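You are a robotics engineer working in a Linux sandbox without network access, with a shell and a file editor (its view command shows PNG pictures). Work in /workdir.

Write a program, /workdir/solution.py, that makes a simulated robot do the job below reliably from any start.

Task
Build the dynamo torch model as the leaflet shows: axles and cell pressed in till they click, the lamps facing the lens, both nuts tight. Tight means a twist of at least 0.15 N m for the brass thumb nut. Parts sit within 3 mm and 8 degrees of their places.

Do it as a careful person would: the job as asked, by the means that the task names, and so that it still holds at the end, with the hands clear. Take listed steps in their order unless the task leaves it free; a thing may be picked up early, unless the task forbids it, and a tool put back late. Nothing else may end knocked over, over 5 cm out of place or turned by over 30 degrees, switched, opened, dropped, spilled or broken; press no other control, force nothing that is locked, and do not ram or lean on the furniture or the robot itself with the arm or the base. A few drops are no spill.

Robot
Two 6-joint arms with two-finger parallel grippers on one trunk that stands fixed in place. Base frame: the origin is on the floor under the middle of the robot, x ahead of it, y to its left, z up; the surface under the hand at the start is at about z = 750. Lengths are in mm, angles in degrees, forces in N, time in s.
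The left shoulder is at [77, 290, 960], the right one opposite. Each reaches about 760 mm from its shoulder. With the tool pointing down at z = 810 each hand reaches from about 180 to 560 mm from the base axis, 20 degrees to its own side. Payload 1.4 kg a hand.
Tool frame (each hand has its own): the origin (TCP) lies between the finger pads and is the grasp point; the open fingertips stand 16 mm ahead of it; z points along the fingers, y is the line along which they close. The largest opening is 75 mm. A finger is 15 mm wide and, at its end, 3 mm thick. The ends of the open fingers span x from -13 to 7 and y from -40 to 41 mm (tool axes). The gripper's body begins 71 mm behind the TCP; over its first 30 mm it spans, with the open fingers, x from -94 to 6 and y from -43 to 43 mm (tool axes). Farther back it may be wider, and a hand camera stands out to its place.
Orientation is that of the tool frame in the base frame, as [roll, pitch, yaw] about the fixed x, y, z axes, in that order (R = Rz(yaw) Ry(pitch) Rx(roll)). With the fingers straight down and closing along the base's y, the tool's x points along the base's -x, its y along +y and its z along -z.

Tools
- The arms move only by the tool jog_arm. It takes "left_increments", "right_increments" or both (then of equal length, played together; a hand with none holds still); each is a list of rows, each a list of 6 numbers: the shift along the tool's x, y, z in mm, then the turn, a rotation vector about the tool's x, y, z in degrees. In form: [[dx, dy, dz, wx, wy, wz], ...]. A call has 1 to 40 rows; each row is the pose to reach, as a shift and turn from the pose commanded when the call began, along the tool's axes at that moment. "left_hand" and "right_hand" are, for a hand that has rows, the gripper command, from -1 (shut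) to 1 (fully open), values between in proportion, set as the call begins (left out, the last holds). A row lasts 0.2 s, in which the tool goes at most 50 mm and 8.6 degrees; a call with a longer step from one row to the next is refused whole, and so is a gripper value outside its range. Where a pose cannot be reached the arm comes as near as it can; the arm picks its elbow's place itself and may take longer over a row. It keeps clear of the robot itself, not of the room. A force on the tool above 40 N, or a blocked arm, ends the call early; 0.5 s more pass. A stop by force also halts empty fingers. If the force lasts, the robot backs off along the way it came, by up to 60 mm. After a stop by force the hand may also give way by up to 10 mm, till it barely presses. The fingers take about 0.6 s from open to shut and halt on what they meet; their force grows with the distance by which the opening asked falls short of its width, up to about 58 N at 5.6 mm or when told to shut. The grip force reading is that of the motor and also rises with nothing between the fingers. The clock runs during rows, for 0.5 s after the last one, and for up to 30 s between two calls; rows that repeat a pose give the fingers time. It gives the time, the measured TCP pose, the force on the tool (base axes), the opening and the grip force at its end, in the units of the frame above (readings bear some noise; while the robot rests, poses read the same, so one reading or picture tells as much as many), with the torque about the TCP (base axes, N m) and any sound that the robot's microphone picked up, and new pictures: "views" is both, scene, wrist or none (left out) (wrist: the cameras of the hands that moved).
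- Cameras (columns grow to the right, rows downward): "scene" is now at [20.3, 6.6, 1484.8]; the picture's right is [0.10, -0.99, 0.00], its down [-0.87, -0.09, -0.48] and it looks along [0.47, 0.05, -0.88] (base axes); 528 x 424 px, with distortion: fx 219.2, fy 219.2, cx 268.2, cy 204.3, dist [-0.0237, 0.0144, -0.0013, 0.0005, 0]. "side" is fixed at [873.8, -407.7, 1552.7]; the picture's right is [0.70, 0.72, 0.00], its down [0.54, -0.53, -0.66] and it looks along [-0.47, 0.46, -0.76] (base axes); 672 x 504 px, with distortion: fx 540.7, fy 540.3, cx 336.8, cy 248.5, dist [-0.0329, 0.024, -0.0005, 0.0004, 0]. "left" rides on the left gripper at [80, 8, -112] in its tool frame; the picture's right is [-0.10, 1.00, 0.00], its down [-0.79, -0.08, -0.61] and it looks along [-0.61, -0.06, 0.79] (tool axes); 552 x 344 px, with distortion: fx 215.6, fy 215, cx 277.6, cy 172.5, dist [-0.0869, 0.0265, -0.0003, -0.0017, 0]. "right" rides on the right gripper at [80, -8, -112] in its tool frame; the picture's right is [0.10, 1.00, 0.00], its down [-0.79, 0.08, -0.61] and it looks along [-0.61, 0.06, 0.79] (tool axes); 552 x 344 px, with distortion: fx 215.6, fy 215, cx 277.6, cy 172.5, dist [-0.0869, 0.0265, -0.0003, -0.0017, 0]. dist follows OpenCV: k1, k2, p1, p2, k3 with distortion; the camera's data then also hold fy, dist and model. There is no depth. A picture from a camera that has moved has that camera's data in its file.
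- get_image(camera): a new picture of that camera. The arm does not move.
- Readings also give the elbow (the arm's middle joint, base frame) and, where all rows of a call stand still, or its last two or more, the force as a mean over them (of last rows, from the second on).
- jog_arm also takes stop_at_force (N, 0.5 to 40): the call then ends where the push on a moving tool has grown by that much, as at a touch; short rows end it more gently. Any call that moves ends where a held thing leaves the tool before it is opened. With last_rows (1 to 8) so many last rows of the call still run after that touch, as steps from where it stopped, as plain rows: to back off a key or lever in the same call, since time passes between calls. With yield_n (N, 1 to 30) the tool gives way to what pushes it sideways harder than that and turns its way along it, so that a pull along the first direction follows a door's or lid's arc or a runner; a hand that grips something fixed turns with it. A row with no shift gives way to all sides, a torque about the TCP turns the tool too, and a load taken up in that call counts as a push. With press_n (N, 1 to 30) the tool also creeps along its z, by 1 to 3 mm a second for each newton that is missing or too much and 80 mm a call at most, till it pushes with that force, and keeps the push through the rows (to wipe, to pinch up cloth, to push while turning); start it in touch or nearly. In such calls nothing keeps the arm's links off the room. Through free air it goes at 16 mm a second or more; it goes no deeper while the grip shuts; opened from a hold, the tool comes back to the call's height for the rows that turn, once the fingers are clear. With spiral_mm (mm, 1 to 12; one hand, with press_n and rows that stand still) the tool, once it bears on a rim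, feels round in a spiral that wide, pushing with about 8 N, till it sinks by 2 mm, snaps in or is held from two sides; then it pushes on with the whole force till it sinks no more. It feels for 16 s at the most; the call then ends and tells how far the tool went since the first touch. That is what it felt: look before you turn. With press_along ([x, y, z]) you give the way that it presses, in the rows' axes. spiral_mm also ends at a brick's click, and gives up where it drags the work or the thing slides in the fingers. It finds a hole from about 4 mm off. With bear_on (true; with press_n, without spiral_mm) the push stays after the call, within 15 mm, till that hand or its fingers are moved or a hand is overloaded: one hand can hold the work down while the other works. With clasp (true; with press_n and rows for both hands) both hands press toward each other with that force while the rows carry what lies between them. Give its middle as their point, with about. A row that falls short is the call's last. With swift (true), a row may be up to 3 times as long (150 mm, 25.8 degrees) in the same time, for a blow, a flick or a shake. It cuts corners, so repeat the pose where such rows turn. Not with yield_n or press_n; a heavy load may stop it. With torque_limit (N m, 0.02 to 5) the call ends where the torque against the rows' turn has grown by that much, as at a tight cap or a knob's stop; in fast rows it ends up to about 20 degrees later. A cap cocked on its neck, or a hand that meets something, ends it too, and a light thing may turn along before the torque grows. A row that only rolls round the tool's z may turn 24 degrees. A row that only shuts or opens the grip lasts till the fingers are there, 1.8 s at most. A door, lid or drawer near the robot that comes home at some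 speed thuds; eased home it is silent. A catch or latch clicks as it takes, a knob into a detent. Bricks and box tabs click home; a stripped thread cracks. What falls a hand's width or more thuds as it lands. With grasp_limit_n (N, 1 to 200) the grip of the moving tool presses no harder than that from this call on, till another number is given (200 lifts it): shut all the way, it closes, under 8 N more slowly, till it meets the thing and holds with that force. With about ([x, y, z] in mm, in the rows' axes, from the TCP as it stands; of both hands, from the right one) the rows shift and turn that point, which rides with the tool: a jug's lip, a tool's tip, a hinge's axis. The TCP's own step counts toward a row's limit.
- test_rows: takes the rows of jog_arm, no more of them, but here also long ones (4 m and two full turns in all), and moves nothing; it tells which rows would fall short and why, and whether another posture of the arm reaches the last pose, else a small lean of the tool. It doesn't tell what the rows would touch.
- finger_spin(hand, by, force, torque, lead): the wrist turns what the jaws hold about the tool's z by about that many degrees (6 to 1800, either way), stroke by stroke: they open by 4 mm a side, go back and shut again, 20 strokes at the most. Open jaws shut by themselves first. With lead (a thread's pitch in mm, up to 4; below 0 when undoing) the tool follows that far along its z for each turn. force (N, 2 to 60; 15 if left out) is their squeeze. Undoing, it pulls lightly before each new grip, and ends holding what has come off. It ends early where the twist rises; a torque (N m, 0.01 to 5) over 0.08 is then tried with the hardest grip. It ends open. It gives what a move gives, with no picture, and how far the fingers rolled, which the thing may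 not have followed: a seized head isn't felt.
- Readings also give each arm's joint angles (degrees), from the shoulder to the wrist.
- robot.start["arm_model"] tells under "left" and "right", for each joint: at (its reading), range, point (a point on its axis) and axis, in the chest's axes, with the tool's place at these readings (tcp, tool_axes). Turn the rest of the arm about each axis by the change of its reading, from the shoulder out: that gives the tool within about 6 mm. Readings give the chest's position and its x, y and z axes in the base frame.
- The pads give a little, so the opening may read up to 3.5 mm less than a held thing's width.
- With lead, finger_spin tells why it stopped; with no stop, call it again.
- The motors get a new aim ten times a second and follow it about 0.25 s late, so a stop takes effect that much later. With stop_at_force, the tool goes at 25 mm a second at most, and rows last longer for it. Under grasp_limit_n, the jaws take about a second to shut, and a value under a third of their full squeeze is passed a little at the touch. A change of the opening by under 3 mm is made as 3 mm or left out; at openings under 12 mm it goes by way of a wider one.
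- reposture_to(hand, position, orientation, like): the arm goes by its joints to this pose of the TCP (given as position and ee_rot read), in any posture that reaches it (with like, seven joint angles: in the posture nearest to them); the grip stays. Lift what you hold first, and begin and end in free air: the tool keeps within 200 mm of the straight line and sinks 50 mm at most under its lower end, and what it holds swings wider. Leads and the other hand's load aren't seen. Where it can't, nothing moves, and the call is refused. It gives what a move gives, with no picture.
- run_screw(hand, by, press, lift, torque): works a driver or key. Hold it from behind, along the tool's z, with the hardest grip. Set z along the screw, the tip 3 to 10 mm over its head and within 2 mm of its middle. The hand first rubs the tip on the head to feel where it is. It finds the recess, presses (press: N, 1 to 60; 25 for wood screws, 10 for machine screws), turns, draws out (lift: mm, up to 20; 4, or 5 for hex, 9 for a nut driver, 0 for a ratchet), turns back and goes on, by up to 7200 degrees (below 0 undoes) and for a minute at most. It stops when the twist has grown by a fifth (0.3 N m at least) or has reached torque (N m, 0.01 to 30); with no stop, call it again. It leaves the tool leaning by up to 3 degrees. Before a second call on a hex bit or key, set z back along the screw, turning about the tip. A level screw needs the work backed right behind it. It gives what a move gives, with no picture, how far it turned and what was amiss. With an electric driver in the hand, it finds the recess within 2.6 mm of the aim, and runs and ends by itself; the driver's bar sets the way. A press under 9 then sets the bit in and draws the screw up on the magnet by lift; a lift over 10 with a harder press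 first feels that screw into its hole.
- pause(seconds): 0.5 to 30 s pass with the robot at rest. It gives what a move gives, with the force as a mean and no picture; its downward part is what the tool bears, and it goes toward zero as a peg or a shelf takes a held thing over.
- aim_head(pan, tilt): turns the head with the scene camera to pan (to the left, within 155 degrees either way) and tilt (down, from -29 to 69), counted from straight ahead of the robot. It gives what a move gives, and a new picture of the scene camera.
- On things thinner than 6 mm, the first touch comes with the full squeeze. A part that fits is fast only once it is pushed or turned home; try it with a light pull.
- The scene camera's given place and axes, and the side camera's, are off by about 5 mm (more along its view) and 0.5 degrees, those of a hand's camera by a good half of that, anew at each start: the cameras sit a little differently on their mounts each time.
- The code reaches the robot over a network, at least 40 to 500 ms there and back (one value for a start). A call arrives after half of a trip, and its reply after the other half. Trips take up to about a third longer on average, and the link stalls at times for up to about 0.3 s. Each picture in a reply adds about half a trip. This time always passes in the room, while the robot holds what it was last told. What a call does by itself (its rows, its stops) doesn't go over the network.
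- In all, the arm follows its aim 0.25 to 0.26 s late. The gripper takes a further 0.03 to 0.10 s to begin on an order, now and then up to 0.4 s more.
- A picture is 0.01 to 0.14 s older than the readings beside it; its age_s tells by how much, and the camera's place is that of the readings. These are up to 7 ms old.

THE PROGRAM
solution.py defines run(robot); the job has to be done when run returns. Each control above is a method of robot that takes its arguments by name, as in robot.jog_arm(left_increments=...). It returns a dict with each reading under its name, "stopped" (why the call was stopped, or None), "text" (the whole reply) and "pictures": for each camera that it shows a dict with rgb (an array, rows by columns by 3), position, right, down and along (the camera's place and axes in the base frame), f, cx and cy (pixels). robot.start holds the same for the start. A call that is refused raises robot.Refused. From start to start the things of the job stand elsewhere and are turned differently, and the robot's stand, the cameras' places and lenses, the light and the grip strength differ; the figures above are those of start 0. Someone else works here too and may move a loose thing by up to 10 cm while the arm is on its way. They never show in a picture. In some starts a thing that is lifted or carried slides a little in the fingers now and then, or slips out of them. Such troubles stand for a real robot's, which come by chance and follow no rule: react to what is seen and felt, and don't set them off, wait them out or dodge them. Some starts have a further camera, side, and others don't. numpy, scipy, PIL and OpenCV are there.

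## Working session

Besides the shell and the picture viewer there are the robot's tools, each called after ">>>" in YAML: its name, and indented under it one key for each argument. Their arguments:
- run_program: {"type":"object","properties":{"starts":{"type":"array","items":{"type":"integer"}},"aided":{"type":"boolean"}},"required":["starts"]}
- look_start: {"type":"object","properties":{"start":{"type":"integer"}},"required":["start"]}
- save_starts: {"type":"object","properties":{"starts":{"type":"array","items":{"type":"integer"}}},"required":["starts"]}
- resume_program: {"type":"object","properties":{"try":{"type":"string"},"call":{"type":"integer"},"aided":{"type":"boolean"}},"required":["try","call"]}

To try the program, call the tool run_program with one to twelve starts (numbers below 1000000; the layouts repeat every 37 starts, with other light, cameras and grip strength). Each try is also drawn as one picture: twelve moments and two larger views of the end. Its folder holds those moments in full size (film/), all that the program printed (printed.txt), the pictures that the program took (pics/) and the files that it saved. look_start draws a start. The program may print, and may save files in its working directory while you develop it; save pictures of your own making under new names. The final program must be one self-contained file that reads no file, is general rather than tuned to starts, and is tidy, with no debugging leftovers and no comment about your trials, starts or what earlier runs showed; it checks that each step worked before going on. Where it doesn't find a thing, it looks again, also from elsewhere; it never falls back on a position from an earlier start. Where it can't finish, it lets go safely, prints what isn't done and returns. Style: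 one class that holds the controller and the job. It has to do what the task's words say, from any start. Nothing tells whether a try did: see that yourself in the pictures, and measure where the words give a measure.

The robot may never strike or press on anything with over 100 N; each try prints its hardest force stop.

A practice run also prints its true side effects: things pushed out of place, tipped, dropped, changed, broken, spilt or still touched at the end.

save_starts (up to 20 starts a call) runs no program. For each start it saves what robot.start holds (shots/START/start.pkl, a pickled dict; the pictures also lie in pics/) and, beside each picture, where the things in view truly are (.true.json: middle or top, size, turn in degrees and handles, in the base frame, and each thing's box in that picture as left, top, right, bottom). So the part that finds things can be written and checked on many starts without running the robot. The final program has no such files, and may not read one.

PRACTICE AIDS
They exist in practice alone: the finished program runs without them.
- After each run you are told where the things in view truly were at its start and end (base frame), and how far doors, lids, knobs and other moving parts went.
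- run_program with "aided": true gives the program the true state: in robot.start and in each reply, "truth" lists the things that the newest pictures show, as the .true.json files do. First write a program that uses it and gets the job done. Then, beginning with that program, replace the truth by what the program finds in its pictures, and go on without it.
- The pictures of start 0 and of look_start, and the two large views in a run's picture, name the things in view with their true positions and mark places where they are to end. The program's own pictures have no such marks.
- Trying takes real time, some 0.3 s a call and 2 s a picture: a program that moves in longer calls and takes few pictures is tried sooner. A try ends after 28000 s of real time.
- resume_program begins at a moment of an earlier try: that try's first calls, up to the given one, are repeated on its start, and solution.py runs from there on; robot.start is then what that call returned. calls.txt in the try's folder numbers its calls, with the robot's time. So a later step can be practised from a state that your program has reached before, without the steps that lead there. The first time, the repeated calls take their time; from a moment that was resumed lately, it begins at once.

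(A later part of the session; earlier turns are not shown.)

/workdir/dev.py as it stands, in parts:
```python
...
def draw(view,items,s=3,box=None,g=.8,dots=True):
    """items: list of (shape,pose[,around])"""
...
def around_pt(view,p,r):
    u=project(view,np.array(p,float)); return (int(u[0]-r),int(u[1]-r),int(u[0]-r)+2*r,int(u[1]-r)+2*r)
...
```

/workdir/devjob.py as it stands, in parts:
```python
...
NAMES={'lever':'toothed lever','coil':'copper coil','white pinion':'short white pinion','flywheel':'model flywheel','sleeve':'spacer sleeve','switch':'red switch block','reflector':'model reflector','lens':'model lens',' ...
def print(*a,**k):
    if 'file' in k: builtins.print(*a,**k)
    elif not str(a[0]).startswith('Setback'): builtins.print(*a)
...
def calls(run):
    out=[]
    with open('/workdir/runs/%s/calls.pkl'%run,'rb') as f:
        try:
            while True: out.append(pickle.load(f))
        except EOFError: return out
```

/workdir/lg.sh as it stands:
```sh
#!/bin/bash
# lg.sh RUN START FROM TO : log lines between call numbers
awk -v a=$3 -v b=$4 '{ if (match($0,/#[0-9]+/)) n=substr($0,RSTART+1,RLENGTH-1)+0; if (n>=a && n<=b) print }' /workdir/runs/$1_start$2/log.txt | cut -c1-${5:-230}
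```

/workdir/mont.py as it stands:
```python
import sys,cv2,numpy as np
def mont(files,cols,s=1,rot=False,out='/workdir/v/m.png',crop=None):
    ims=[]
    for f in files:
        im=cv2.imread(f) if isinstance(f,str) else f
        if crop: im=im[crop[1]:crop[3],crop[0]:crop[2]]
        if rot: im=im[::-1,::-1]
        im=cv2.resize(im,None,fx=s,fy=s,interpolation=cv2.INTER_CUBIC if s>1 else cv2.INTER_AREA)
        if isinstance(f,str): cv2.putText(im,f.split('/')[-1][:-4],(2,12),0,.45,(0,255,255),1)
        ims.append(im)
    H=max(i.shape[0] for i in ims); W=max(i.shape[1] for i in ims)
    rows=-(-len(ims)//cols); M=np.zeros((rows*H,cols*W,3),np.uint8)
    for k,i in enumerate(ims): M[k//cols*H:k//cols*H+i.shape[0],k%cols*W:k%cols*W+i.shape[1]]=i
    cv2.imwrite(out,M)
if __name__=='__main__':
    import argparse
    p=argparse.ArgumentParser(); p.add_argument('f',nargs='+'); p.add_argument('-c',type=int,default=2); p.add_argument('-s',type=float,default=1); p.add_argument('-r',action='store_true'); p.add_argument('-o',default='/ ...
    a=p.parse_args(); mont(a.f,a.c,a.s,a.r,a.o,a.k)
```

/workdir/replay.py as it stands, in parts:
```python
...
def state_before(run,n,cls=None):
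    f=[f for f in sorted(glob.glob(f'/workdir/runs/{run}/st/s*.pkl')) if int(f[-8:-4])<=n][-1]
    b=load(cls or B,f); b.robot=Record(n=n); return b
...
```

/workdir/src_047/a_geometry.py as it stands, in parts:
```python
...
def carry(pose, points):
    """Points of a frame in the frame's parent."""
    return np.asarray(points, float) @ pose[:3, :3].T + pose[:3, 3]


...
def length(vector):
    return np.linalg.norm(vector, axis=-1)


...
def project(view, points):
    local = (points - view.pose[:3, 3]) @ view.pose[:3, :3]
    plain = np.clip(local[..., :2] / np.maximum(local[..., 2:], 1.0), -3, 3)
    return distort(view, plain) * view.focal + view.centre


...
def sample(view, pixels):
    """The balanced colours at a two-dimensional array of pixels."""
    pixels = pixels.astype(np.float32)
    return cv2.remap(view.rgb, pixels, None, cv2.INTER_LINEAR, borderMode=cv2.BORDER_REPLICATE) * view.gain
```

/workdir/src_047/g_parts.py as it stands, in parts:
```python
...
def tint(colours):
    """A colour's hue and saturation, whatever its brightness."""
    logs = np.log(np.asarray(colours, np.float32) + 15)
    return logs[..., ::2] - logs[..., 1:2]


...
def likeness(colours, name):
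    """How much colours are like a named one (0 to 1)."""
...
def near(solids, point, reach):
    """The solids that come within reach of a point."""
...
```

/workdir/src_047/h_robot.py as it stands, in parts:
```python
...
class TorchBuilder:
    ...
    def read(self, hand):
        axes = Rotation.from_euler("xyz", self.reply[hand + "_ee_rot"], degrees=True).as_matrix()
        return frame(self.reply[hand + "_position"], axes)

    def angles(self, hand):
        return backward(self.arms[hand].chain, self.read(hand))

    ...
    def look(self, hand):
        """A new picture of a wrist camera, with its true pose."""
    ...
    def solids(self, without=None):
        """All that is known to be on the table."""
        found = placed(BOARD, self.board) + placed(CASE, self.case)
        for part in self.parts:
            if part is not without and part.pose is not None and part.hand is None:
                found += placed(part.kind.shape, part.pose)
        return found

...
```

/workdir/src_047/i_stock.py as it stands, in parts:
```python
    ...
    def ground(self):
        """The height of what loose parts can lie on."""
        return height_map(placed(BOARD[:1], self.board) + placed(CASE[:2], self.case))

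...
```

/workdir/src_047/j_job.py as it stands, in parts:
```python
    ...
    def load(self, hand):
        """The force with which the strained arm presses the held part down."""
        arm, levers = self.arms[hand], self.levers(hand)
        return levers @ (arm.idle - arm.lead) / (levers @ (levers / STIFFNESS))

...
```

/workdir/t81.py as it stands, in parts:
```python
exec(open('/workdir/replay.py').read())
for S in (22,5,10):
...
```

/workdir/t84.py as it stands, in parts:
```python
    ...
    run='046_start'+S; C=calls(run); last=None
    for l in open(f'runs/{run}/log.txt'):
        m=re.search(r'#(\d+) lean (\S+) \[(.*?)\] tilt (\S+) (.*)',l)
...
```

View /workdir/v/m.png

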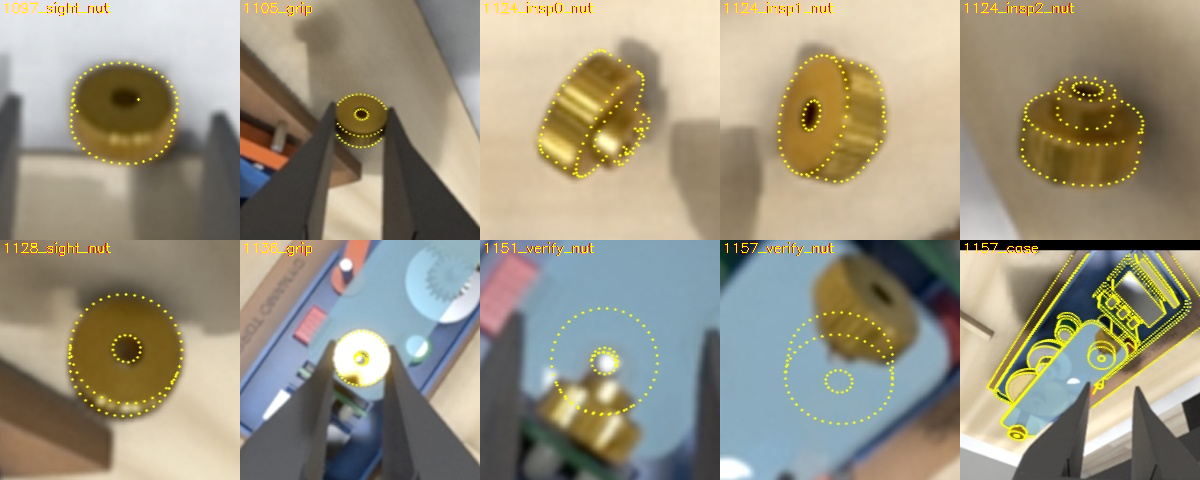

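```bash
cd /workdir && bash lg.sh 047 61 585 735 190 | grep -v "peck\|ENGAGED\|closed" | head -60; echo ------; bash lg.sh 047 61 1078 1260 190 | grep -v "peck\|ENGAGED" | head -70
```

```text
   #586 sight m1.08 [ 0.6 -0.9 -0.  -0.  -0.  -0. ] [([433.0, 422.0, 767.0], 90)]
   #595 grip 0.45 n26 [-0.5  0.2 -0.  -0.  -0.   0. ] slid 0.51 
   #618 inspected switch m0.86 [290. 368. 768.] t90 flat lead 2.9
#618 PLAN switch left RELAY1 (direct 0.5) merit 3.0 w24 pitch 37 -> 52 tcp [ 0. 13. 23.] from [294. 358. 768.] to [360. 428. 760.] cpu 0.9
   #621 sight m0.39 [-1.8  3.8  0.  -0.  -0.  -0. ] [([292.0, 374.0, 767.0], 90)]
   #627 grip 0.75 n45 [ 0.2 -0.1  0.   0.   0.1 -0. ] slid 0.80 
   #651 inspected switch m0.70 [360. 426. 770.] t96  lead 1.7
#651 PLAN switch left RELAY2 (direct -inf) merit 6.3 w14 pitch 2 -> 7 tcp [14.  0.  4.] from [366. 434. 771.] to [399. 428. 772.] cpu 1.4
   #654 sight m0.80 [ 0.6 -0.2 -0.  -0.  -0.  -0. ] [([362.0, 433.0, 770.0], 0)]
   #663 grip 0.77 n37 [-0.1 -0.7 -0.   0.   6.6 -0.2] slid 0.77 
#677 SETBACK the switch did not get to its seat
03:55 #680 t1001 cpu88 STEP 9 switch try 1
   #686 inspected switch m0.84 [399. 417. 771.] t0 flat lead 2.4
#686 PLAN switch left SEAT merit 6.0 w24 pitch 7 -> 7 tcp [ 0. -1. 30.] from [399. 417. 761.] to [378.  29. 786.] cpu 0.1
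   #689 sight m0.71 [-0.  -0.2 -0.   0.  -0.  -0. ] [([401.0, 423.0, 770.0], 0)]
   #698 grip 0.57 n35 [-0.5 -0.6  0.   0.1 -0.1 -0.1] slid 0.66 [-0.6 -0.7  0.6  0.  -3.9 -0.1]
    slid [ 0.4  0.6 -0.   0.4  0.1 -0.2] [0.6, -0.3, 5.4] load 3.1
   #708 pressed [ 0.4  0.6 -0.   0.4  0.1 -0.2] (-0.4, 0.4, 706)
   #712 verify m0.96 [-0.   0.1 -0.8 -0.1 -0.2  0.1] [([380.0, 37.0, 796.0], 0)]
03:56 #712 t1044 cpu90 STEP 10 cell try 0
#712 PLAN cell right SEAT merit 4.8 w22 pitch 15 -> 15 tcp [ 3.  0. 29.] from [ 384. -225.  761.] to [444.  56. 786.] cpu 0.1
   #716 sight m0.68 [ 0.9  0.4 -0.  -0.  -0.   0. ] []
#723 SETBACK no free way for the right arm
03:57 #725 t1066 cpu91 STEP 10 cell try 1
#725 PLAN cell right SEAT merit 4.7 w22 pitch 15 -> 15 tcp [ 3.  0. 29.] from [ 385. -225.  761.] to [444.  56. 786.] cpu 0.1
#725 SETBACK no free way for the right arm
03:57 #727 t1069 cpu91 STEP 10 cell try 2
#727 PLAN cell right SEAT merit 5.1 w22 pitch 15 -> 15 tcp [ 3.  0. 29.] from [ 385. -225.  761.] to [444.  56. 786.] cpu 0.1
#727 SETBACK no free way for the right arm
03:57 #729 t1072 cpu92 STEP 10 cell try 3
#729 PLAN cell right SEAT merit 5.5 w22 pitch 15 -> 15 tcp [ 3.  0. 29.] from [ 385. -225.  761.] to [444.  56. 786.] cpu 0.1
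#729 SETBACK no free way for the right arm
03:57 #731 t1074 cpu92 STEP 10 cell try 4
#731 PLAN cell right SEAT merit 4.0 w22 pitch 15 -> 15 tcp [ 3.  0. 29.] from [ 385. -225.  761.] to [444.  56. 786.] cpu 0.1
#731 SETBACK no free way for the right arm
03:57 #731 t1074 cpu93 STEP 10 cell try 5
#731 PLAN cell right SEAT merit 5.4 w22 pitch 15 -> 15 tcp [ 3.  0. 29.] from [ 385. -225.  761.] to [444.  56. 786.] cpu 0.1
#731 SETBACK no free way for the right arm
03:57 #731 t1074 cpu93 STEP 10 cell try 6
#731 PLAN cell right SEAT merit 5.2 w22 pitch 15 -> 15 tcp [ 3.  0. 29.] from [ 385. -225.  761.] to [444.  56. 786.] cpu 0.1
#731 SETBACK no free way for the right arm
03:57 #731 t1074 cpu93 STEP 10 cell try 7
#731 PLAN cell right SEAT merit 4.9 w22 pitch 15 -> 15 tcp [ 3.  0. 29.] from [ 385. -225.  761.] to [444.  56. 786.] cpu 0.1
#731 SETBACK no free way for the right arm
#731 GAVE UP 10 cell
   #733 grip 0.76 n71 [0.4 0.3 0.1 0.  0.2 0. ] slid 0.83 
------
   #1081 verify m1.38 [ 0.1 -0.  -0.   0.   0.   0. ] []
04:31 #1081 t1659 cpu113 STEP 18 nut try 0
#1081 PLAN nut right RELAY1 (direct 1.6) merit 5.0 w24 pitch 5 -> 37 tcp [ 6.  0. 21.] from [ 263. -296.  753.] to [ 299. -212.  760.] cpu 0.7
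   #1085 sight m0.53 [ 0.1  0.2  0.  -0.   0.   0. ] []
   #1091 closed 23.3 58.2
   #1093 jog_arm t1682 {} | stopped in row 21 (right hand): the held thing left the tool; the commanded pose is now the measured one
#1093 SETBACK the nut slipped out of the fingers
04:31 #1096 t1686 cpu114 STEP 18 nut try 1
#1107 STOCK missing []
#1107 PLAN nut right RELAY1 (direct 2.3) merit 5.5 w24 pitch 34 -> 8 tcp [-1.  0. 23.] from [ 251. -234.  764.] to [280. -12. 760.] cpu 0.7
   #1110 sight m0.50 [ 1.3  3.2  0.   0.   0.  -0. ] []
   #1115 closed 14.2 59.3
#1117 SETBACK the nut was not caught
04:32 #1120 t1722 cpu118 STEP 18 nut try 2
   #1126 inspected nut m0.65 [ 249. -233.  769.] t42 flat
#1126 PLAN nut right SEAT merit 6.2 w24 pitch 19 -> 23 tcp [-4.  0. 22.] from [ 248. -238.  763.] to [416.  24. 844.] cpu 0.8
   #1129 sight m0.51 [ 4.8  3.4 -0.  -0.  -0.   0. ] []
   #1135 closed 14.7 59.0
#1137 SETBACK the nut was not caught
04:32 #1140 t1753 cpu120 STEP 18 nut try 3
   #1146 inspected nut m0.72 [ 248. -233.  769.] t42 flat
#1146 PLAN nut right SEAT merit 6.3 w24 pitch 27 -> 15 tcp [-3.  0. 19.] from [ 248. -239.  764.] to [416.  24. 844.] cpu 0.1
   #1149 sight m0.53 [ 4.6  3.3 -0.   0.  -0.   0. ] []
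   #1155 closed 14.6 59.2
#1157 SETBACK the nut was not caught
04:33 #1160 t1782 cpu122 STEP 18 nut try 4
   #1166 inspected nut m0.53 [ 247. -221.  772.] t48 
#1166 PLAN nut right SEAT merit 6.7 w24 pitch 26 -> 22 tcp [-4.  0. 18.] from [ 241. -221.  767.] to [416.  24. 844.] cpu 0.1
   #1169 sight m0.50 [ 4.1  4.1  0.  -0.   0.   0. ] []
   #1173 closed 23.5 58.9
   #1176 grip 0.34 n25 [ 0.   0.1 -0.  -0.  -1.2  0. ] slid 0.32 
    slid [ 3.4 -2.1 -2.2  0.2  0.1  0.2] [-1.3, -0.3, 3.8] load 3.9
   #1186 pressed [ 3.4 -2.1 -2.2  0.2  0.1  0.2] (0.7, 1.2, 1182)
   #1190 verify m0.49 [-0.  -0.1  0.1  0.2  0.1  0. ] []
   #1196 verify m0.35 [ 0.5 -0.3 -0.5  0.7  0.2 -0. ] []
found nut [0.46, 0.33, 0.3, 0.22, 0.16, 0.09] m0.46 [498. -16. 769.] t42 flat
   #1202 inspected nut m0.04 [483. -22. 784.] t35 
   #1208 inspected nut m0.20 [ 400. -193.  771.] t46 
   #1214 inspected nut m0.11 [ 467. -183.  772.] t90 flat
   #1218 case 0.63 [ 2.2  0.7  0.1 -0.1 -0.1 -0.1]
#1234 SETBACK the nut was not caught
04:40 #1237 t1927 cpu133 STEP 18 nut try 5
   #1238 case 0.00 [ 0.   0.   0.2  0.1  0.1 -0. ]
#1238 SETBACK the case is no longer where it was
04:40 #1241 t1931 cpu133 STEP 18 nut try 6
   #1247 case 0.00 [ 0.  0. -0. -0.  0.  0.]
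#1247 SETBACK the case is no longer where it was
04:40 #1247 t1942 cpu133 STEP 18 nut try 7
   #1253 case 0.00 [ 0.   0.   0.8 -0.  -0.  -0. ]
#1253 SETBACK the case is no longer where it was
#1253 GAVE UP 18 nut
END #1257 t1961 cpu134 rss307
```

```bash
cd /workdir && D=runs/047_start61/dbg && python mont.py $D/1085_sight_nut.jpg $D/1110_sight_nut.jpg $D/1126_insp*.jpg $D/1129_sight_nut.jpg $D/1146_insp*.jpg $D/1149_sight_nut.jpg $D/1166_insp*.jpg $D/1169_sight* $D/1176_grip.jpg $D/1190_verify* $D/1196_verify* $D/1218_case* $D/1238_case* $D/1247_case* -c 5 -s 1; cat t80.py replay.py
```

```text
import sys
exec(open('/workdir/devjob.py').read())
run,a,b_=sys.argv[1],int(sys.argv[2]),int(sys.argv[3]); names=sys.argv[4:]
for n,k,arg,o in calls(run):
    if a<=n<=b_:
        h='left' if 'left_increments' in arg else 'right'
        tr=[(t['name'][:9],t['centre'],t.get('tilt',0)) for t in o.get('truth',[]) if any(x in t['name'] for x in names)]
        if k!='jog_arm': print(n,k,tr); continue
        r=arg.get(h+'_increments',[[0]*6])
        print(n,len(r),np.round(r[-1],1),np.round(o[h+'_position'],1),np.round(o[h+'_ee_rot'],1),o[h+'_wrist_force'],o[h+'_gripper_width'],tr or '')
import os; os.environ['OPENBLAS_NUM_THREADS']='1'
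exec(open('/workdir/devjob.py').read())
import json
from mont import mont
def LOG(*a): builtins.print(*a,flush=True)
def state_before(run,n,cls=None):
    f=[f for f in sorted(glob.glob(f'/workdir/runs/{run}/st/s*.pkl')) if int(f[-8:-4])<=n][-1]
    b=load(cls or B,f); b.robot=Record(n=n); return b
def view_at(b,run,n,opening=None):
    calls=[int(l.split()[0]) for l in open(f'/workdir/runs/{run}/calls.txt') if 'get_image' in l]
    F=sorted([f for f in glob.glob(f'/workdir/runs/{run}/pics/*.json') if f.endswith(('left.json','right.json')) and not os.path.basename(f).startswith('000')],key=lambda f:int(os.path.basename(f).split('_')[0]))
    f=F[calls.index(n)]; hand=f.split('_')[-1][:-5]; d=json.load(open(f)); d['rgb']=cv2.imread(f[:-5]+'.png')[...,::-1]
    read=make_view(d).pose@inverse(b.arms[hand].mount)
    b.reply={**b.reply,hand+'_position':read[:3,3],hand+'_ee_rot':Rotation.from_matrix(read[:3,:3]).as_euler('xyz',degrees=True)}
    if opening is not None: b.reply[hand+'_gripper_width']=opening
    b.robot.get_image=lambda camera:{'pictures':{hand:d}}
    return hand,b.look(hand)
```

View /workdir/v/m.png

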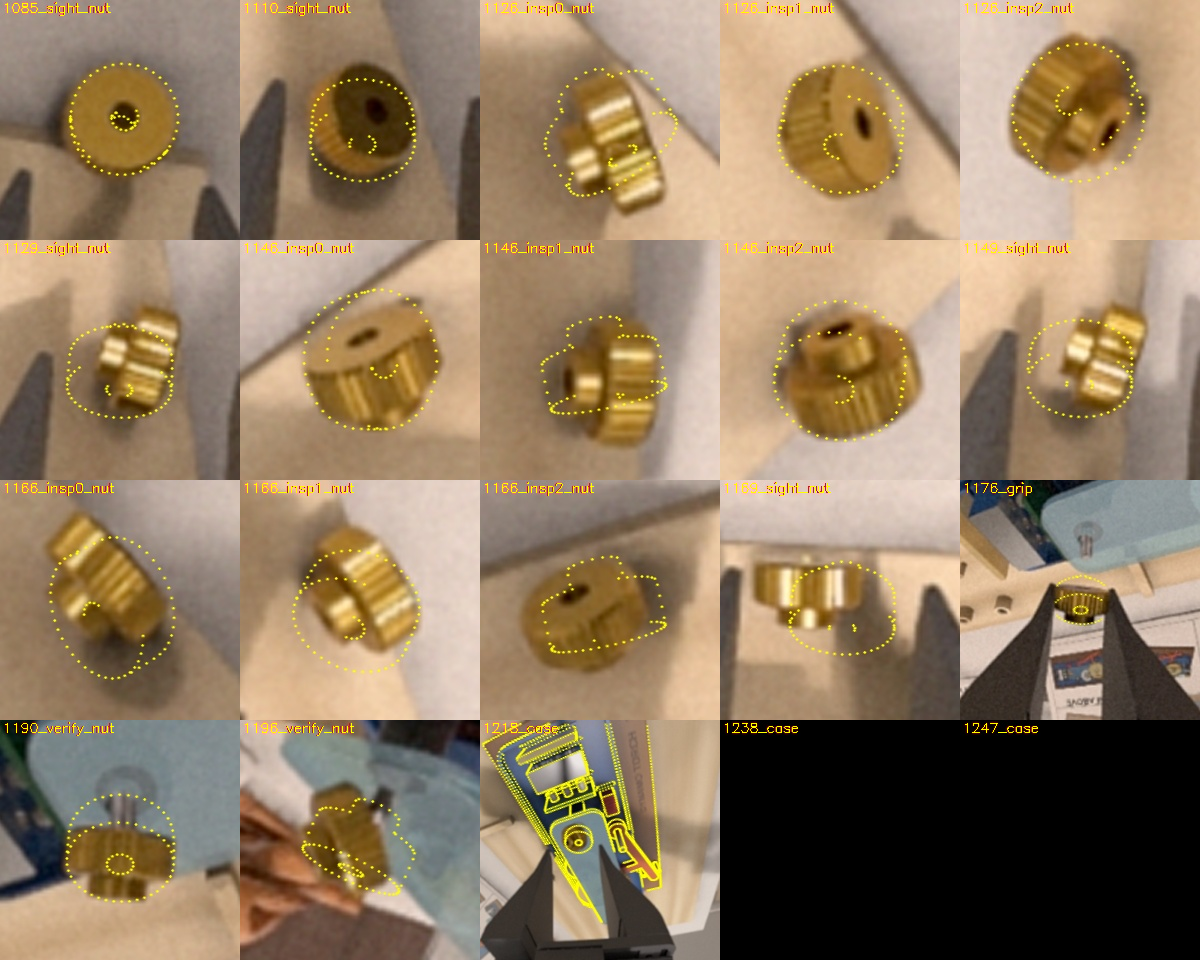

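```bash
cd /workdir && cat src/c_fit.py; grep -n "^def " src/a_geometry.py src/b_arm.py src/e_find.py | cut -d: -f3- ; sed -n '/^def cast/,/^def blocked/p' src/a_geometry.py; cat devrun.py; sed -n '1,200p' dev.py | sed -n '/from mont/,/def save/p'
```

```text
# ---------------------------------------------------------------- fitting shapes to pictures

def shade(solids, which, normal):
    """The colours that hit surfaces should show; NaN where that can't be told, as on bright metal."""
    table = np.array([COLOURS[solid.colour] for solid, _ in solids] + [COLOURS["table"]], float)
    upward = np.where(which < 0, 1.0, np.clip(normal[:, 2], 0, 1))
    return table[which] * (0.5 + 0.5 * upward)[:, None]


def find_edges(view, shape, pose, around=(), most=500):
    """The edge points of a shape that should show in a view, with the colour step expected across each."""
    eye, own = view.pose[:3, 3], placed(shape, pose)
    found = [outline_points(solid, place, eye) for solid, place in own]
    points, tangents = np.vstack([f[0] for f in found]), np.vstack([f[1] for f in found])
    pixels = project(view, points)
    run = project(view, points + tangents) - pixels
    keep = np.flatnonzero(in_sight(view, pixels, 4) & (length(run) > 0.15))
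    keep = keep[::max(1, len(keep) // (2 * most))]
    points, tangents, pixels, run = points[keep], tangents[keep], pixels[keep], run[keep]
    across = unit(run)[:, ::-1] * (1, -1)
    solids = own + list(around) + view.solids
    rays = rays_of(view, np.vstack([pixels - 0.8 * across, pixels, pixels + 0.8 * across]))
    reach, which, normal = cast(solids, eye, rays)
    colours = shade(solids, which, normal).reshape(3, -1, 3)
    reach, which = reach.reshape(3, -1), which.reshape(3, -1)
    distance = length(points - eye)
    mine = (which >= 0) & (which < len(own))
    covered = (reach[1] < distance - 0.8) | (~mine & (reach < distance - 4)).any(0)
    step = colours[2] - colours[0]
    unknown = np.isnan(step).any(1)
    strength = np.where(unknown, 0.3, length(np.nan_to_num(step)) / (length(np.nan_to_num(colours).sum(0)) / 3 + 30))
    normal = normal.reshape(3, -1, 3)
    crease = (which[0] != which[2]) | ((normal[0] * normal[2]).sum(1) < 0.7)
    mirrored = (np.isnan(colours[..., 0]) & (normal[..., 2] < 0.5))[::2].any(0) & (mine[0] != mine[2])
    keep = ~covered & (strength > 0.12) & (mine[0] | mine[2]) & crease
    return Record(view=view, points=carry(inverse(pose), points[keep]), tangents=tangents[keep] @ pose[:3, :3],
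                  step=unit(np.nan_to_num(step[keep])), unknown=unknown[keep],
                  weight=(np.minimum(length(run), 1.5) * np.where(mirrored, 0.4, 1))[keep])


def measure_edges(edges, pose, span):
    """For each edge point: its normal in the picture, and the contrast along it from -span to span pixels."""
    view, points = edges.view, carry(pose, edges.points)
    pixels = project(view, points)
    along = unit(project(view, points + edges.tangents @ pose[:3, :3].T) - pixels)
    across = along[:, ::-1] * (1, -1)
    offsets = np.arange(-2 * span - 2, 2 * span + 3) / 2
    line = pixels[:, None] + across[:, None] * offsets[:, None]
    profile = sum(sample(view, line + k * along[:, None]) for k in (-1, 0, 1)) / 3
    step = profile[:, 4:] + profile[:, 3:-1] - profile[:, 1:-3] - profile[:, :-4]
    level = length(profile[:, 2:-2].mean(1))[:, None] + 60
    contrast = np.where(edges.unknown[:, None], length(step), (step * edges.step[:, None]).sum(2)) / (2 * level)
    return points, across, contrast * in_sight(view, line[:, 2:-2], 1)


def edge_offsets(contrast, span):
    """The likeliest edge in each contrast profile: its offset in pixels and how clear it is (0 to 1)."""
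    offsets = np.arange(-2 * span + 1, 2 * span) / 2
    middle = contrast[:, 1:-1]
    peak = (middle >= contrast[:, :-2]) & (middle > contrast[:, 2:])
    merit = np.where(peak, np.minimum(middle, 0.1 + 0.4 * middle), 0) * np.exp(-(offsets / span) ** 2)
    best, rows = merit.argmax(1), np.arange(len(contrast))
    a, b, c = (contrast[rows, best + k] for k in range(3))
    shift = np.clip(0.25 * (a - c) / np.minimum(a - 2 * b + c, -1e-6), -0.25, 0.25)
    return offsets[best] + shift, np.clip((b - 0.02) / 0.08, 0, 1) * (merit[rows, best] > 0)


def pixel_jacobian(view, points, across, pivot):
    """How far the points move along their normals in the picture for a nudge about the pivot."""
    pixels = project(view, points)
    shift = np.stack([((project(view, points + 0.1 * axis) - pixels) * across).sum(1) * 10 for axis in (X, Y, Z)], 1)
    return np.c_[shift, np.radians(np.cross(points - pivot, shift))]


def fit_shape(views, shape, pose, spread, around=(), spans=(6, 4, 3, 2, 2), home=None):
    """Moves a shape till its edges lie on those of the pictures.

    spread is how far it may be from home, as six standard deviations or as a covariance of the nudge.
    The result holds the pose, the share of edges that were found, and that share in the weakest direction.
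    """
    home = pose if home is None else home
    spread = np.asarray(spread, float)
    prior = np.linalg.inv(spread) if spread.ndim == 2 else np.diag(spread ** -2.0)
    result = Record(pose=pose, share=0.0, weakest=0.0, count=0)
    edge_sets, drift = [], np.inf
    for span in spans:
        if drift > 1.5:
            edge_sets, drift = [find_edges(view, shape, pose, around) for view in views], 0.0
            edge_sets = [edges for edges in edge_sets if len(edges.points) > 3]
            if not edge_sets:
                return result
        rows, misses, clear, weights = [], [], [], []
        for edges in edge_sets:
            points, across, contrast = measure_edges(edges, pose, span)
            miss, clarity = edge_offsets(contrast, span)
            rows.append(pixel_jacobian(edges.view, points, across, pose[:3, 3]))
            misses.append(miss)
            clear.append(clarity)
            weights.append(edges.weight)
        rows, misses, clear, weights = np.vstack(rows), *map(np.concatenate, (misses, clear, weights))
        step, pull = np.zeros(6), prior @ gap(home, pose)
        for scale in np.geomspace(span, max(0.6, span / 4), 6):
            weight = weights * clear / (1 + ((misses - rows @ step) / scale) ** 2) ** 2
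            information = (rows * weight[:, None]).T @ rows
            step = np.linalg.solve(information + prior, rows.T @ (weight * misses) + pull)
        pose = nudge(pose, step)
        drift += np.abs(rows @ step).max()
        found = weights * clear * np.exp(-((misses - rows @ step) / 1.2) ** 2)
        share, shifts = found.sum() / weights.sum(), rows[:, :3]
        shown, due = ((shifts.T * w) @ shifts + 0.03 * w @ length(shifts) ** 2 * np.eye(3) for w in (found, weights))
        result = Record(pose=pose, share=share, weakest=np.linalg.eigvals(np.linalg.solve(due, shown)).real.min(),
                        count=found.sum())
    return result
def turn(vector):
def turn_of(matrix):
def frame(place=(0, 0, 0), axes=None):
def flat(x, y, z, yaw=0.0):
def inverse(pose):
def carry(pose, points):
def nudge(pose, step, pivot=None):
def gap(goal, pose):
def length(vector):
def unit(vector):
def heading(vector):
def wrap(angle, period=360.0):
def angle_between(a, b):
def circle(radius, x=0.0, y=0.0):
def oblong(x0, x1, y0, y1, corner=0.0):
def prism(outline, z0, z1, colour, holes=(), pose=None, spacing=2.0):
def cross2(a, b):
def placed(shape, pose):
def rebased(shape, pose):
def blocked(solid, pose, eyes, points, margin):
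def cast(solids, eye, rays):
def outline_points(solid, pose, eye):
def make_view(picture):
def move_view(view, move):
def distort(view, plain):
def project(view, points):
def rays_of(view, pixels):
def on_level(view, pixels, z):
def in_sight(view, pixels, border=2):
def sample(view, pixels):
def spin(axis, angles):
def frames(places, axes):
def forward(chain, angles):
def make_chain(start, hand):
def backward(chain, poses):
def sag(chain, errors, angles):
def trim(chain, errors, angles=None):
def shifted(poses, shift):
def foot_of(errors):
def true_tool(chain, errors, angles, slack=0.0):
def motor_angles(chain, errors, poses):
def joint_room(chain, errors, poses):
def sighting_misses(chain, errors, mount, sightings):
def fit_errors(chain, errors, mount, sightings):
def make_grid(middle, reach, cell):
def scan(views, shape, pose, offsets, around, span):
def find_oblong(evidence, grid, halves, yaws):
def find_case(views, around, spread):
def find_board(view, around):
def cast(solids, eye, rays):
    """For each ray: the distance to the first solid that it meets, that solid's index and the surface normal."""
    reach = np.full(len(rays), np.inf)
    which = np.full(len(rays), -1)
    normal = np.zeros((len(rays), 3))
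    for number, (solid, pose) in enumerate(solids):
        axes = pose[:3, :3]
        origin = (eye - pose[:3, 3]) @ axes
        local = rays @ axes + 1e-9
        a, b = (solid.low - origin) / local, (solid.high - origin) / local
        enter, leave = np.minimum(a, b).max(1), np.maximum(a, b).min(1)
        index = np.flatnonzero((enter <= leave) & (leave > 0) & (enter < reach))
        if not len(index):
            continue
        local = local[index]
        offset = solid.start - origin[:2]
        facing = cross2(offset, solid.side) < 0
        best, face = np.full(len(index), np.inf), np.zeros((len(index), 3))
        if facing.any():
            side, corner = solid.side[facing], offset[facing]
            slant = cross2(local[:, None], side)
            far = cross2(corner, side) / slant
            along = cross2(corner, local[:, None]) / slant
            height = origin[2] + far * local[:, 2:]
            far[(far < 0) | (along < 0) | (along > 1) | (height < solid.low[2]) | (height > solid.high[2])] = np.inf
            best = far.min(1)
            face[:, :2] = unit(side)[far.argmin(1)][:, ::-1] * (1, -1)
        if not solid.low[2] <= origin[2] <= solid.high[2]:
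            above = origin[2] > solid.high[2]
            far = (b if above else a)[index, 2]
            spot = (local[:, :2] * far[:, None])[:, None] - offset
            straddle = (spot[..., 1] >= 0) != (spot[..., 1] >= solid.side[:, 1])
            left = (cross2(solid.side, spot) > 0) == (solid.side[:, 1] > 0)
            cap = ((straddle & left).sum(1) % 2 == 1) & (far > 0) & (far < best)
            best[cap], face[cap] = far[cap], Z if above else -Z
        nearer = best < reach[index]
        index = index[nearer]
        reach[index], which[index], normal[index] = best[nearer], number, face[nearer] @ axes.T
    return reach, which, normal


def outline_points(solid, pose, eye):
    """Points and directions along the edges of a prism that can show from the eye."""
    origin = (eye - pose[:3, 3]) @ pose[:3, :3]
    facing = cross2(solid.tangent, solid.rim - origin[:2]) > 0
    points, tangents = [], []
    for z, cap in ((solid.low[2], origin[2] < solid.low[2]), (solid.high[2], origin[2] > solid.high[2])):
        shown = facing | cap
        points.append(np.c_[solid.rim[shown], np.full(shown.sum(), z)])
        tangents.append(np.c_[solid.tangent[shown], np.zeros(shown.sum())])
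    offset = solid.start - origin[:2]
    corners = solid.start[(cross2(offset, solid.side) < 0) != (cross2(offset, solid.before) < 0)]
    count = max(1, round((solid.high[2] - solid.low[2]) / solid.spacing))
    for z in solid.low[2] + (np.arange(count) + 0.5) / count * (solid.high[2] - solid.low[2]):
        points.append(np.c_[corners, np.full(len(corners), z)])
        tangents.append(np.tile(Z, (len(corners), 1)))
    return carry(pose, np.vstack(points)), np.vstack(tangents) @ pose[:3, :3].T


# ---------------------------------------------------------------- cameras

def make_view(picture):
    """A picture with its lens and the pose that the robot gives for it."""
    axes = Rotation.from_matrix(np.array([picture["right"], picture["down"], picture["along"]], float).T)
    return Record(rgb=np.ascontiguousarray(picture["rgb"]), gain=np.ones(3, np.float32),
                  pose=frame(picture["position"], axes.as_matrix()),
                  focal=np.array([picture["f"], picture.get("fy", picture["f"])], float),
                  centre=np.array([picture["cx"], picture["cy"]], float),
                  dist=np.array(picture.get("dist", np.zeros(5)), float), hidden=None, solids=[])


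def move_view(view, move):
    view.pose, view.solids = move @ view.pose, [(solid, move @ pose) for solid, pose in view.solids]


def distort(view, plain):
    k1, k2, p1, p2, k3 = view.dist
    x, y = plain[..., 0], plain[..., 1]
    r2 = x * x + y * y
    gain = 1 + r2 * (k1 + r2 * (k2 + r2 * k3))
    return np.stack([x * gain + 2 * p1 * x * y + p2 * (r2 + 2 * x * x),
                     y * gain + p1 * (r2 + 2 * y * y) + 2 * p2 * x * y], -1)


def project(view, points):
    local = (points - view.pose[:3, 3]) @ view.pose[:3, :3]
    plain = np.clip(local[..., :2] / np.maximum(local[..., 2:], 1.0), -3, 3)
    return distort(view, plain) * view.focal + view.centre


def rays_of(view, pixels):
    seen = (np.asarray(pixels, float) - view.centre) / view.focal
    plain = seen.copy()
    for _ in range(6):
        plain += seen - distort(view, plain)
    return unit(np.concatenate([plain, np.ones_like(plain[..., :1])], -1)) @ view.pose[:3, :3].T


def on_level(view, pixels, z):
    """Where the rays through the pixels meet the height z."""
    rays, eye = rays_of(view, pixels), view.pose[:3, 3]
    return eye + rays * ((z - eye[2]) / np.minimum(rays[..., 2:], -1e-3))


def in_sight(view, pixels, border=2):
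    """Which pixels lie in the picture and aren't covered by the hand."""
    rows, columns = view.rgb.shape[:2]
    u, v = np.round(pixels[..., 0]).astype(int), np.round(pixels[..., 1]).astype(int)
    inside = (u >= border) & (u < columns - border) & (v >= border) & (v < rows - border)
    if view.hidden is not None:
        inside &= ~view.hidden[np.clip(v, 0, rows - 1), np.clip(u, 0, columns - 1)]
    return inside


def sample(view, pixels):
    """The balanced colours at a two-dimensional array of pixels."""
    pixels = pixels.astype(np.float32)
    return cv2.remap(view.rgb, pixels, None, cv2.INTER_LINEAR, borderMode=cv2.BORDER_REPLICATE) * view.gain
"""dev harness: runs src/*.py with logging"""
import glob,pickle,time,os,sys,traceback
import numpy as np,cv2
cv2.setNumThreads(1)
np.set_printoptions(precision=2,suppress=True,linewidth=170)
exec(open('/workdir/build.py').read()); exec(compile(build(),'/workdir/core.py','exec'))
def slim(v):
    d=dict(vars(v)); d['rgb']=np.clip(d['rgb'],0,255).astype(np.uint8); d['hidden']=None if d['hidden'] is None else np.packbits(d['hidden'],axis=1); return d
def fat(d):
    v=Record(**d); v.gain=d.get('gain',np.ones(3,np.float32)); v.hidden=None if v.hidden is None else np.unpackbits(v.hidden,axis=1)[:,:v.rgb.shape[1]]>0; return v
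KINDS={k.name:k for k in SEARCH_ORDER}
class _P(pickle.Pickler):
    def persistent_id(s,o):
        if isinstance(o,Record) and 'lookalikes' in vars(o): return o.name
class _U(pickle.Unpickler):
    def persistent_load(s,n): return KINDS[n]
def dump(b,name,**extra):
    d={k:v for k,v in vars(b).items() if k not in('robot','maps','sky','reply','log','note','send','views')}
    d['reply']={k:v for k,v in b.reply.items() if k!='pictures'}; d['fmt']=2
    d.update(extra)
    with open(name,'wb') as f: _P(f).dump(d)
def load(cls,name,robot=None):
    d=_U(open(name,'rb')).load(); b=cls.__new__(cls); vars(b).update(d); b.robot=robot
    if robot is not None: b.reply=robot.start
    if d.get('fmt')!=2:
        b.steps=[make_step(*e) for e in LEAFLET]
        base=dict(certain=True,last=None,way=None,width=0.,checked=True,level=True,failures=0)
        b.parts=[Record(**{**base,**p,'kind':KINDS[p['kind']],'step':None if p['step'] is None else b.steps[p['step']]}) for p in d['parts']]
        b.arms={h:Record(**{**a,'part':None if a['part'] is None else b.parts[a['part']]}) for h,a in d['arms'].items()}
        b.clicked,b.case_lost,b.setbacks,b.dice=False,False,0,np.random.default_rng(0)
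        for a in b.arms.values(): vars(a).setdefault('strain',np.zeros(6))
        for p in b.parts:
            if p.step is not None: p.step.part=p; p.step.done=True
    else:
        for s,e in zip(b.steps,LEAFLET):
            for k,v in vars(make_step(*e)).items():
                if k not in('part','done'): setattr(s,k,v)
    for a in b.arms.values(): vars(a).setdefault('lead',np.zeros(6)); vars(a).setdefault('idle',np.zeros(6))
    for p in b.parts: vars(p).setdefault('certain',True); vars(p).setdefault('inspected',False); vars(p).setdefault('stations',[])
    if 'views' in d: b.views=[fat(v) for v in d['views']]
    b.map_room(); return b
def LOG(*a):
    with open('log.txt','a') as f: print(*a,file=f)
def desc(k,f): return 'm%.2f %s t%.0f %s%s'%(f.merit,carry(f.pose,k.middle).round(),np.degrees(np.arccos(np.clip(f.pose[2,2],-1,1))),'flat' if getattr(f,'level',0) else '','' if not np.isfinite(getattr(f,'lead',np.inf)) else ' lead %.1f'%f.lead)
from mont import mont
def draw(view,items,s=3,box=None,g=.8,dots=True):
    """items: list of (shape,pose[,around])"""
    H,W=view.rgb.shape[:2]; x0,y0,x1,y1=box or (0,0,W,H)
    M=np.array([[s,0,-x0*s],[0,s,-y0*s]],float)
    im=cv2.warpAffine(np.ascontiguousarray((255*(np.clip(view.rgb[:,:,::-1],0,255)/255)**g).astype(np.uint8)),M,(int((x1-x0)*s),int((y1-y0)*s)),flags=cv2.INTER_CUBIC)
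    for k,it in enumerate(items):
        e=find_edges(view,*it,most=5000)
        for u in project(view,carry(it[1],e.points)):
            cv2.circle(im,(int((u[0]-x0)*s*16),int((u[1]-y0)*s*16)),12 if s>2 else 6,[(0,255,255),(255,0,255),(0,255,0),(0,0,255)][k%4],-1,cv2.LINE_AA,4)
    return im
def around_pt(view,p,r):
    u=project(view,np.array(p,float)); return (int(u[0]-r),int(u[1]-r),int(u[0]-r)+2*r,int(u[1]-r)+2*r)
def save(ims,cols,out='v/m.png'): mont(ims,cols,out=out)
```

```bash
cd /workdir && cat > ds.py <<'EOF'
exec(open('/workdir/replay.py').read())
import re,functools
@functools.lru_cache(4)
def index(run):
    C=calls(run); gi=[c[0] for c in C if c[1]=='get_image']
    F=sorted([f for f in glob.glob(f'/workdir/runs/{run}/pics/*.json') if f.endswith(('left.json','right.json')) and not os.path.basename(f).startswith('000')],key=lambda f:int(os.path.basename(f).split('_')[0]))
    return {c[0]:c for c in C},dict(zip(gi,F))
def view_of(b,run,n):
    C,F=index(run); f=F[n]; hand=f.split('_')[-1][:-5]; d=json.load(open(f)); d['rgb']=cv2.imread(f[:-5]+'.png')[...,::-1]
    arm=b.arms[hand]; last=None
    for k in range(max(1,n-12),n):
        if C[k][1]=='jog_arm':
            b.reply={**b.reply,**C[k][3]}; a=b.angles(hand)[0]
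            if last is not None: arm.slack=np.clip(arm.slack+(a-last)/USUAL_ERRORS[PLAY],-1,1)
            last=a
    b.robot.get_image=lambda camera:{'pictures':{hand:d}}
    return b.look(hand)
def inspections(pattern,kindname):
    for d in sorted(glob.glob('/workdir/runs/'+pattern)):
        run=d.split('/')[-1]
        if not os.path.exists(d+'/calls.pkl'): continue
        for l in open(d+'/log.txt'):
            m=re.match(r'\s*#(\d+) inspected %s m([\d.]+) \[(.*?)\] t(\d+)'%kindname,l)
            if m: yield Record(run=run,n=int(m[1]),merit=float(m[2]),centre=np.array(m[3].split(),float),tilt=int(m[4]))
def setup(e,kind):
    b=state_before(e.run,e.n); C,F=index(e.run)
    for a in b.arms.values(): a.part=None
    for p in b.parts:
        if p.kind is kind and p.step is None: p.pose=None
        p.hand=None
    ns=[k for k in F if k<=e.n][-3:]
    views=[view_of(b,e.run,k) for k in ns]
    T=[t for k in ns for t in C[k][3].get('truth',[]) if NAMES.get(kind.name,kind.name) in t['name'] and length(np.array(t['centre'])-e.centre)<40]
    return b,views,near(b.solids(),e.centre,kind.radius+90),b.ground(),(T[-1] if T else None)
def tile(view,kind,pose,around,label=''):
    p=carry(pose,kind.middle); rr=max(8,int((kind.radius+8)*215/length(view.pose[:3,3]-p)))
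    im=draw(view,[(kind.shape,pose,around)],60/rr,around_pt(view,p,rr)); im=cv2.resize(im,(120,120)); cv2.putText(im,label,(1,10),0,.36,(0,0,255)); return im
def sheet(ims,cols,out='v/m.png'):
    ims=ims+[0*ims[0]]*(-len(ims)%cols); cv2.imwrite(out,np.vstack([np.hstack(ims[k:k+cols]) for k in range(0,len(ims),cols)]))
EOF
cat > t91.py <<'EOF'
exec(open('/workdir/ds.py').read())
for k in KINDS:
    E=list(inspections('04[567]_*',k)); print(k,len(E),sum(e.merit>.45 for e in E))
for e in inspections('04[567]_*','nut'):
    if e.merit>.3: print(e.run,e.n,e.merit,e.tilt,end=' | ')
EOF
python t91.py; sed -n '/^def scan/,/^def find_oblong/p' src/e_find.py
```

```text
cover 5 5
lever 7 6
yellow gear 10 10
coil 4 2
switch 21 21
cell 45 40
lamp board 13 13
nut 106 76
lens 19 14
black pinion 11 11
sleeve 11 11
white pinion 46 17
flywheel 10 9
reflector 23 23
axle 10 10
046_start22 734 0.86 6
046_start22 767 0.53 0
046_start22 917 0.55 42
046_start29 681 0.61 90
046_start29 718 0.69 90
046_start29 748 0.7 90
046_start36 395 0.79 180
046_start36 541 0.76 180
046_start36 550 0.73 180
046_start36 559 0.91 180
046_start36 596 0.91 180
046_start36 623 1.05 180
046_start36 654 0.89 180
046_start36 685 0.59 90
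046_start8 311 0.88 4
046_start8 454 0.88 0
047_start38 132 0.6 52
047_start38 1552 0.91 0
047_start38 1558 0.62 5
047_start38 1688 0.85 0
047_start40 151 0.75 0
047_start40 1010 0.72 0
047_start40 1040 0.97 0
047_start40 1144 0.8 0
047_start43 142 0.85 0
047_start43 1527 1.01 22
047_start43 1646 0.88 0
047_start46 1008 0.97 0
047_start46 1041 0.86 0
047_start46 1055 0.87 0
047_start46 1179 0.75 180
047_start46 1188 0.89 180
047_start46 1197 0.9 180
047_start46 1225 0.97 180
047_start46 1256 0.93 180
047_start46 1284 0.65 90
047_start48 136 0.72 0
047_start48 891 0.98 24
047_start48 903 0.99 0
047_start48 934 0.91 0
047_start48 1072 0.92 0
047_start49 161 0.51 22
047_start49 167 0.81 16
047_start49 873 0.77 21
047_start49 879 0.9 20
047_start49 910 0.8 0
047_start49 1043 0.84 0
047_start51 945 0.89 19
047_start51 974 0.9 0
047_start51 1101 0.73 0
047_start53 145 0.65 36
047_start53 151 0.68 21
047_start53 949 0.66 40
047_start53 955 0.79 18
047_start53 1003 0.51 42
047_start53 1015 0.62 42
047_start53 1051 0.71 90
047_start53 1084 0.71 42
047_start53 1195 0.96 0
047_start53 1322 1.01 0
047_start56 958 0.96 55
047_start56 964 0.81 52
047_start56 993 0.66 0
047_start56 1124 0.71 90
047_start61 950 0.66 0
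047_start61 980 1.03 0
047_start61 1126 0.65 42
047_start61 1146 0.72 42
047_start61 1166 0.53 48
047_start68 143 0.58 0
047_start68 1210 0.48 24
047_start68 1243 0.99 0
047_start69 1558 0.63 0
047_start69 1564 0.82 4
047_start69 1594 0.89 0
047_start69 1782 1.02 0
def scan(views, shape, pose, offsets, around, span):
    """How well a shape's edges would match the pictures at each offset from a pose (0 to 1)."""
    total, weight = np.zeros(len(offsets)), 1e-6
    for view in views:
        edges = find_edges(view, shape, pose, around, 25)
        if len(edges.points) < 4:
            continue
        points = carry(pose, edges.points)
        run = project(view, points + edges.tangents @ pose[:3, :3].T) - project(view, points)
        across, pixels = span * unit(run)[:, ::-1] * (1, -1), project(view, points + offsets[:, None])
        ahead, behind = sample(view, pixels + across), sample(view, pixels - across)
        step = np.where(edges.unknown, 0.7 * length(ahead - behind), ((ahead - behind) * edges.step).sum(-1))
        contrast = np.clip(step / (length(ahead + behind) / 2 + 60) / 0.2, -0.5, 1)
        total += (contrast * in_sight(view, pixels)) @ edges.weight
        weight += edges.weight.sum()
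    return total / weight


def find_oblong(evidence, grid, halves, yaws):
```

```bash
cd /workdir && cat > t92.py <<'EOF'
exec(open('/workdir/ds.py').read())
E=[e for e in inspections('04[567]_*','nut') if e.merit>.3]
pick=[e for e in E if (e.run,e.n) in {('047_start61',1126),('047_start56',1124),('047_start53',1015),('047_start53',1084),('046_start29',681),('046_start22',767),('047_start38',132),('047_start49',161),('047_start68',1210),('047_start69',1558),('046_start36',685),('047_start46',1284),('047_start40',151),('047_start43',142)}]
ims=[]
for e in pick:
    b,views,around,ground,T=setup(e,NUT)
    for v in views[:2]+views[2:][:0]:
        rr=int(24*215/length(v.pose[:3,3]-e.centre)); u=project(v,e.centre)
        px=np.stack(np.meshgrid(np.linspace(-rr,rr,100),np.linspace(-rr,rr,100)),-1)+u
        c=sample(v,px); L=likeness(c,'brass'); t=tint(c)
        ims+=[np.clip(c[...,::-1],0,255).astype(np.uint8),np.repeat((255*L)[...,None],3,2).astype(np.uint8),np.repeat((255*np.clip((-t[...,1]-.3)/.4,0,1))[...,None],3,2).astype(np.uint8)]
sheet(ims,12)
EOF
python t92.py
```

```text
Traceback (most recent call last):
  File "/workdir/t92.py", line 6, in <module>
    b,views,around,ground,T=setup(e,NUT)
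                            ~~~~~^^^^^^^
  File "<string>", line 26, in setup
  File "<string>", line 7, in state_before
IndexError: list index out of range
```

View /workdir/v/m.png

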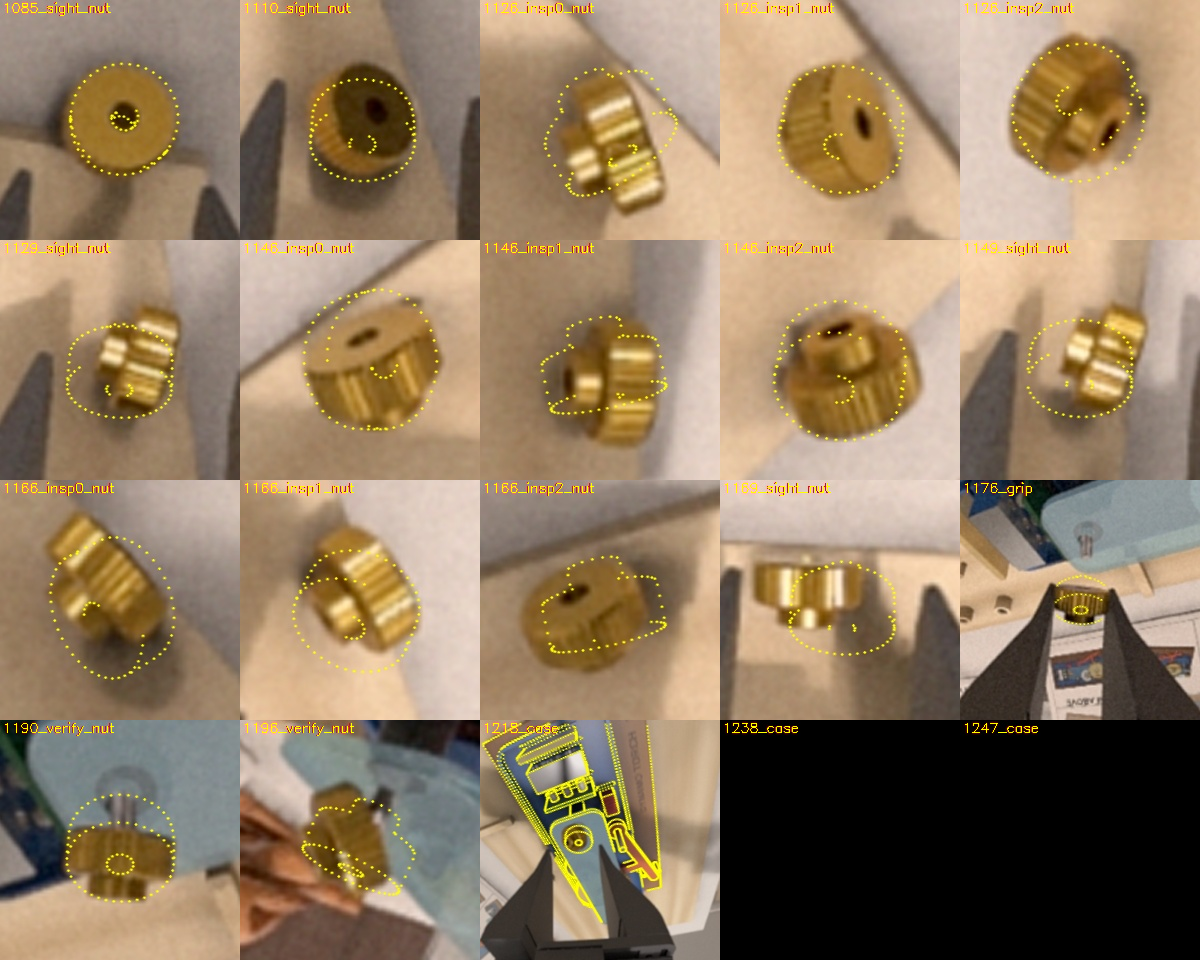

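```bash
cd /workdir && python - <<'EOF'
s=open('replay.py').read()
s=s.replace("f=[f for f in sorted(glob.glob(f'/workdir/runs/{run}/st/s*.pkl')) if int(f[-8:-4])<=n][-1]","A=sorted(glob.glob(f'/workdir/runs/{run}/st/s*.pkl')); f=([A[0]]+[f for f in A if int(f[-8:-4])<=n])[-1]")
open('replay.py','w').write(s)
EOF
python t92.py && echo done
```

```text
done
```

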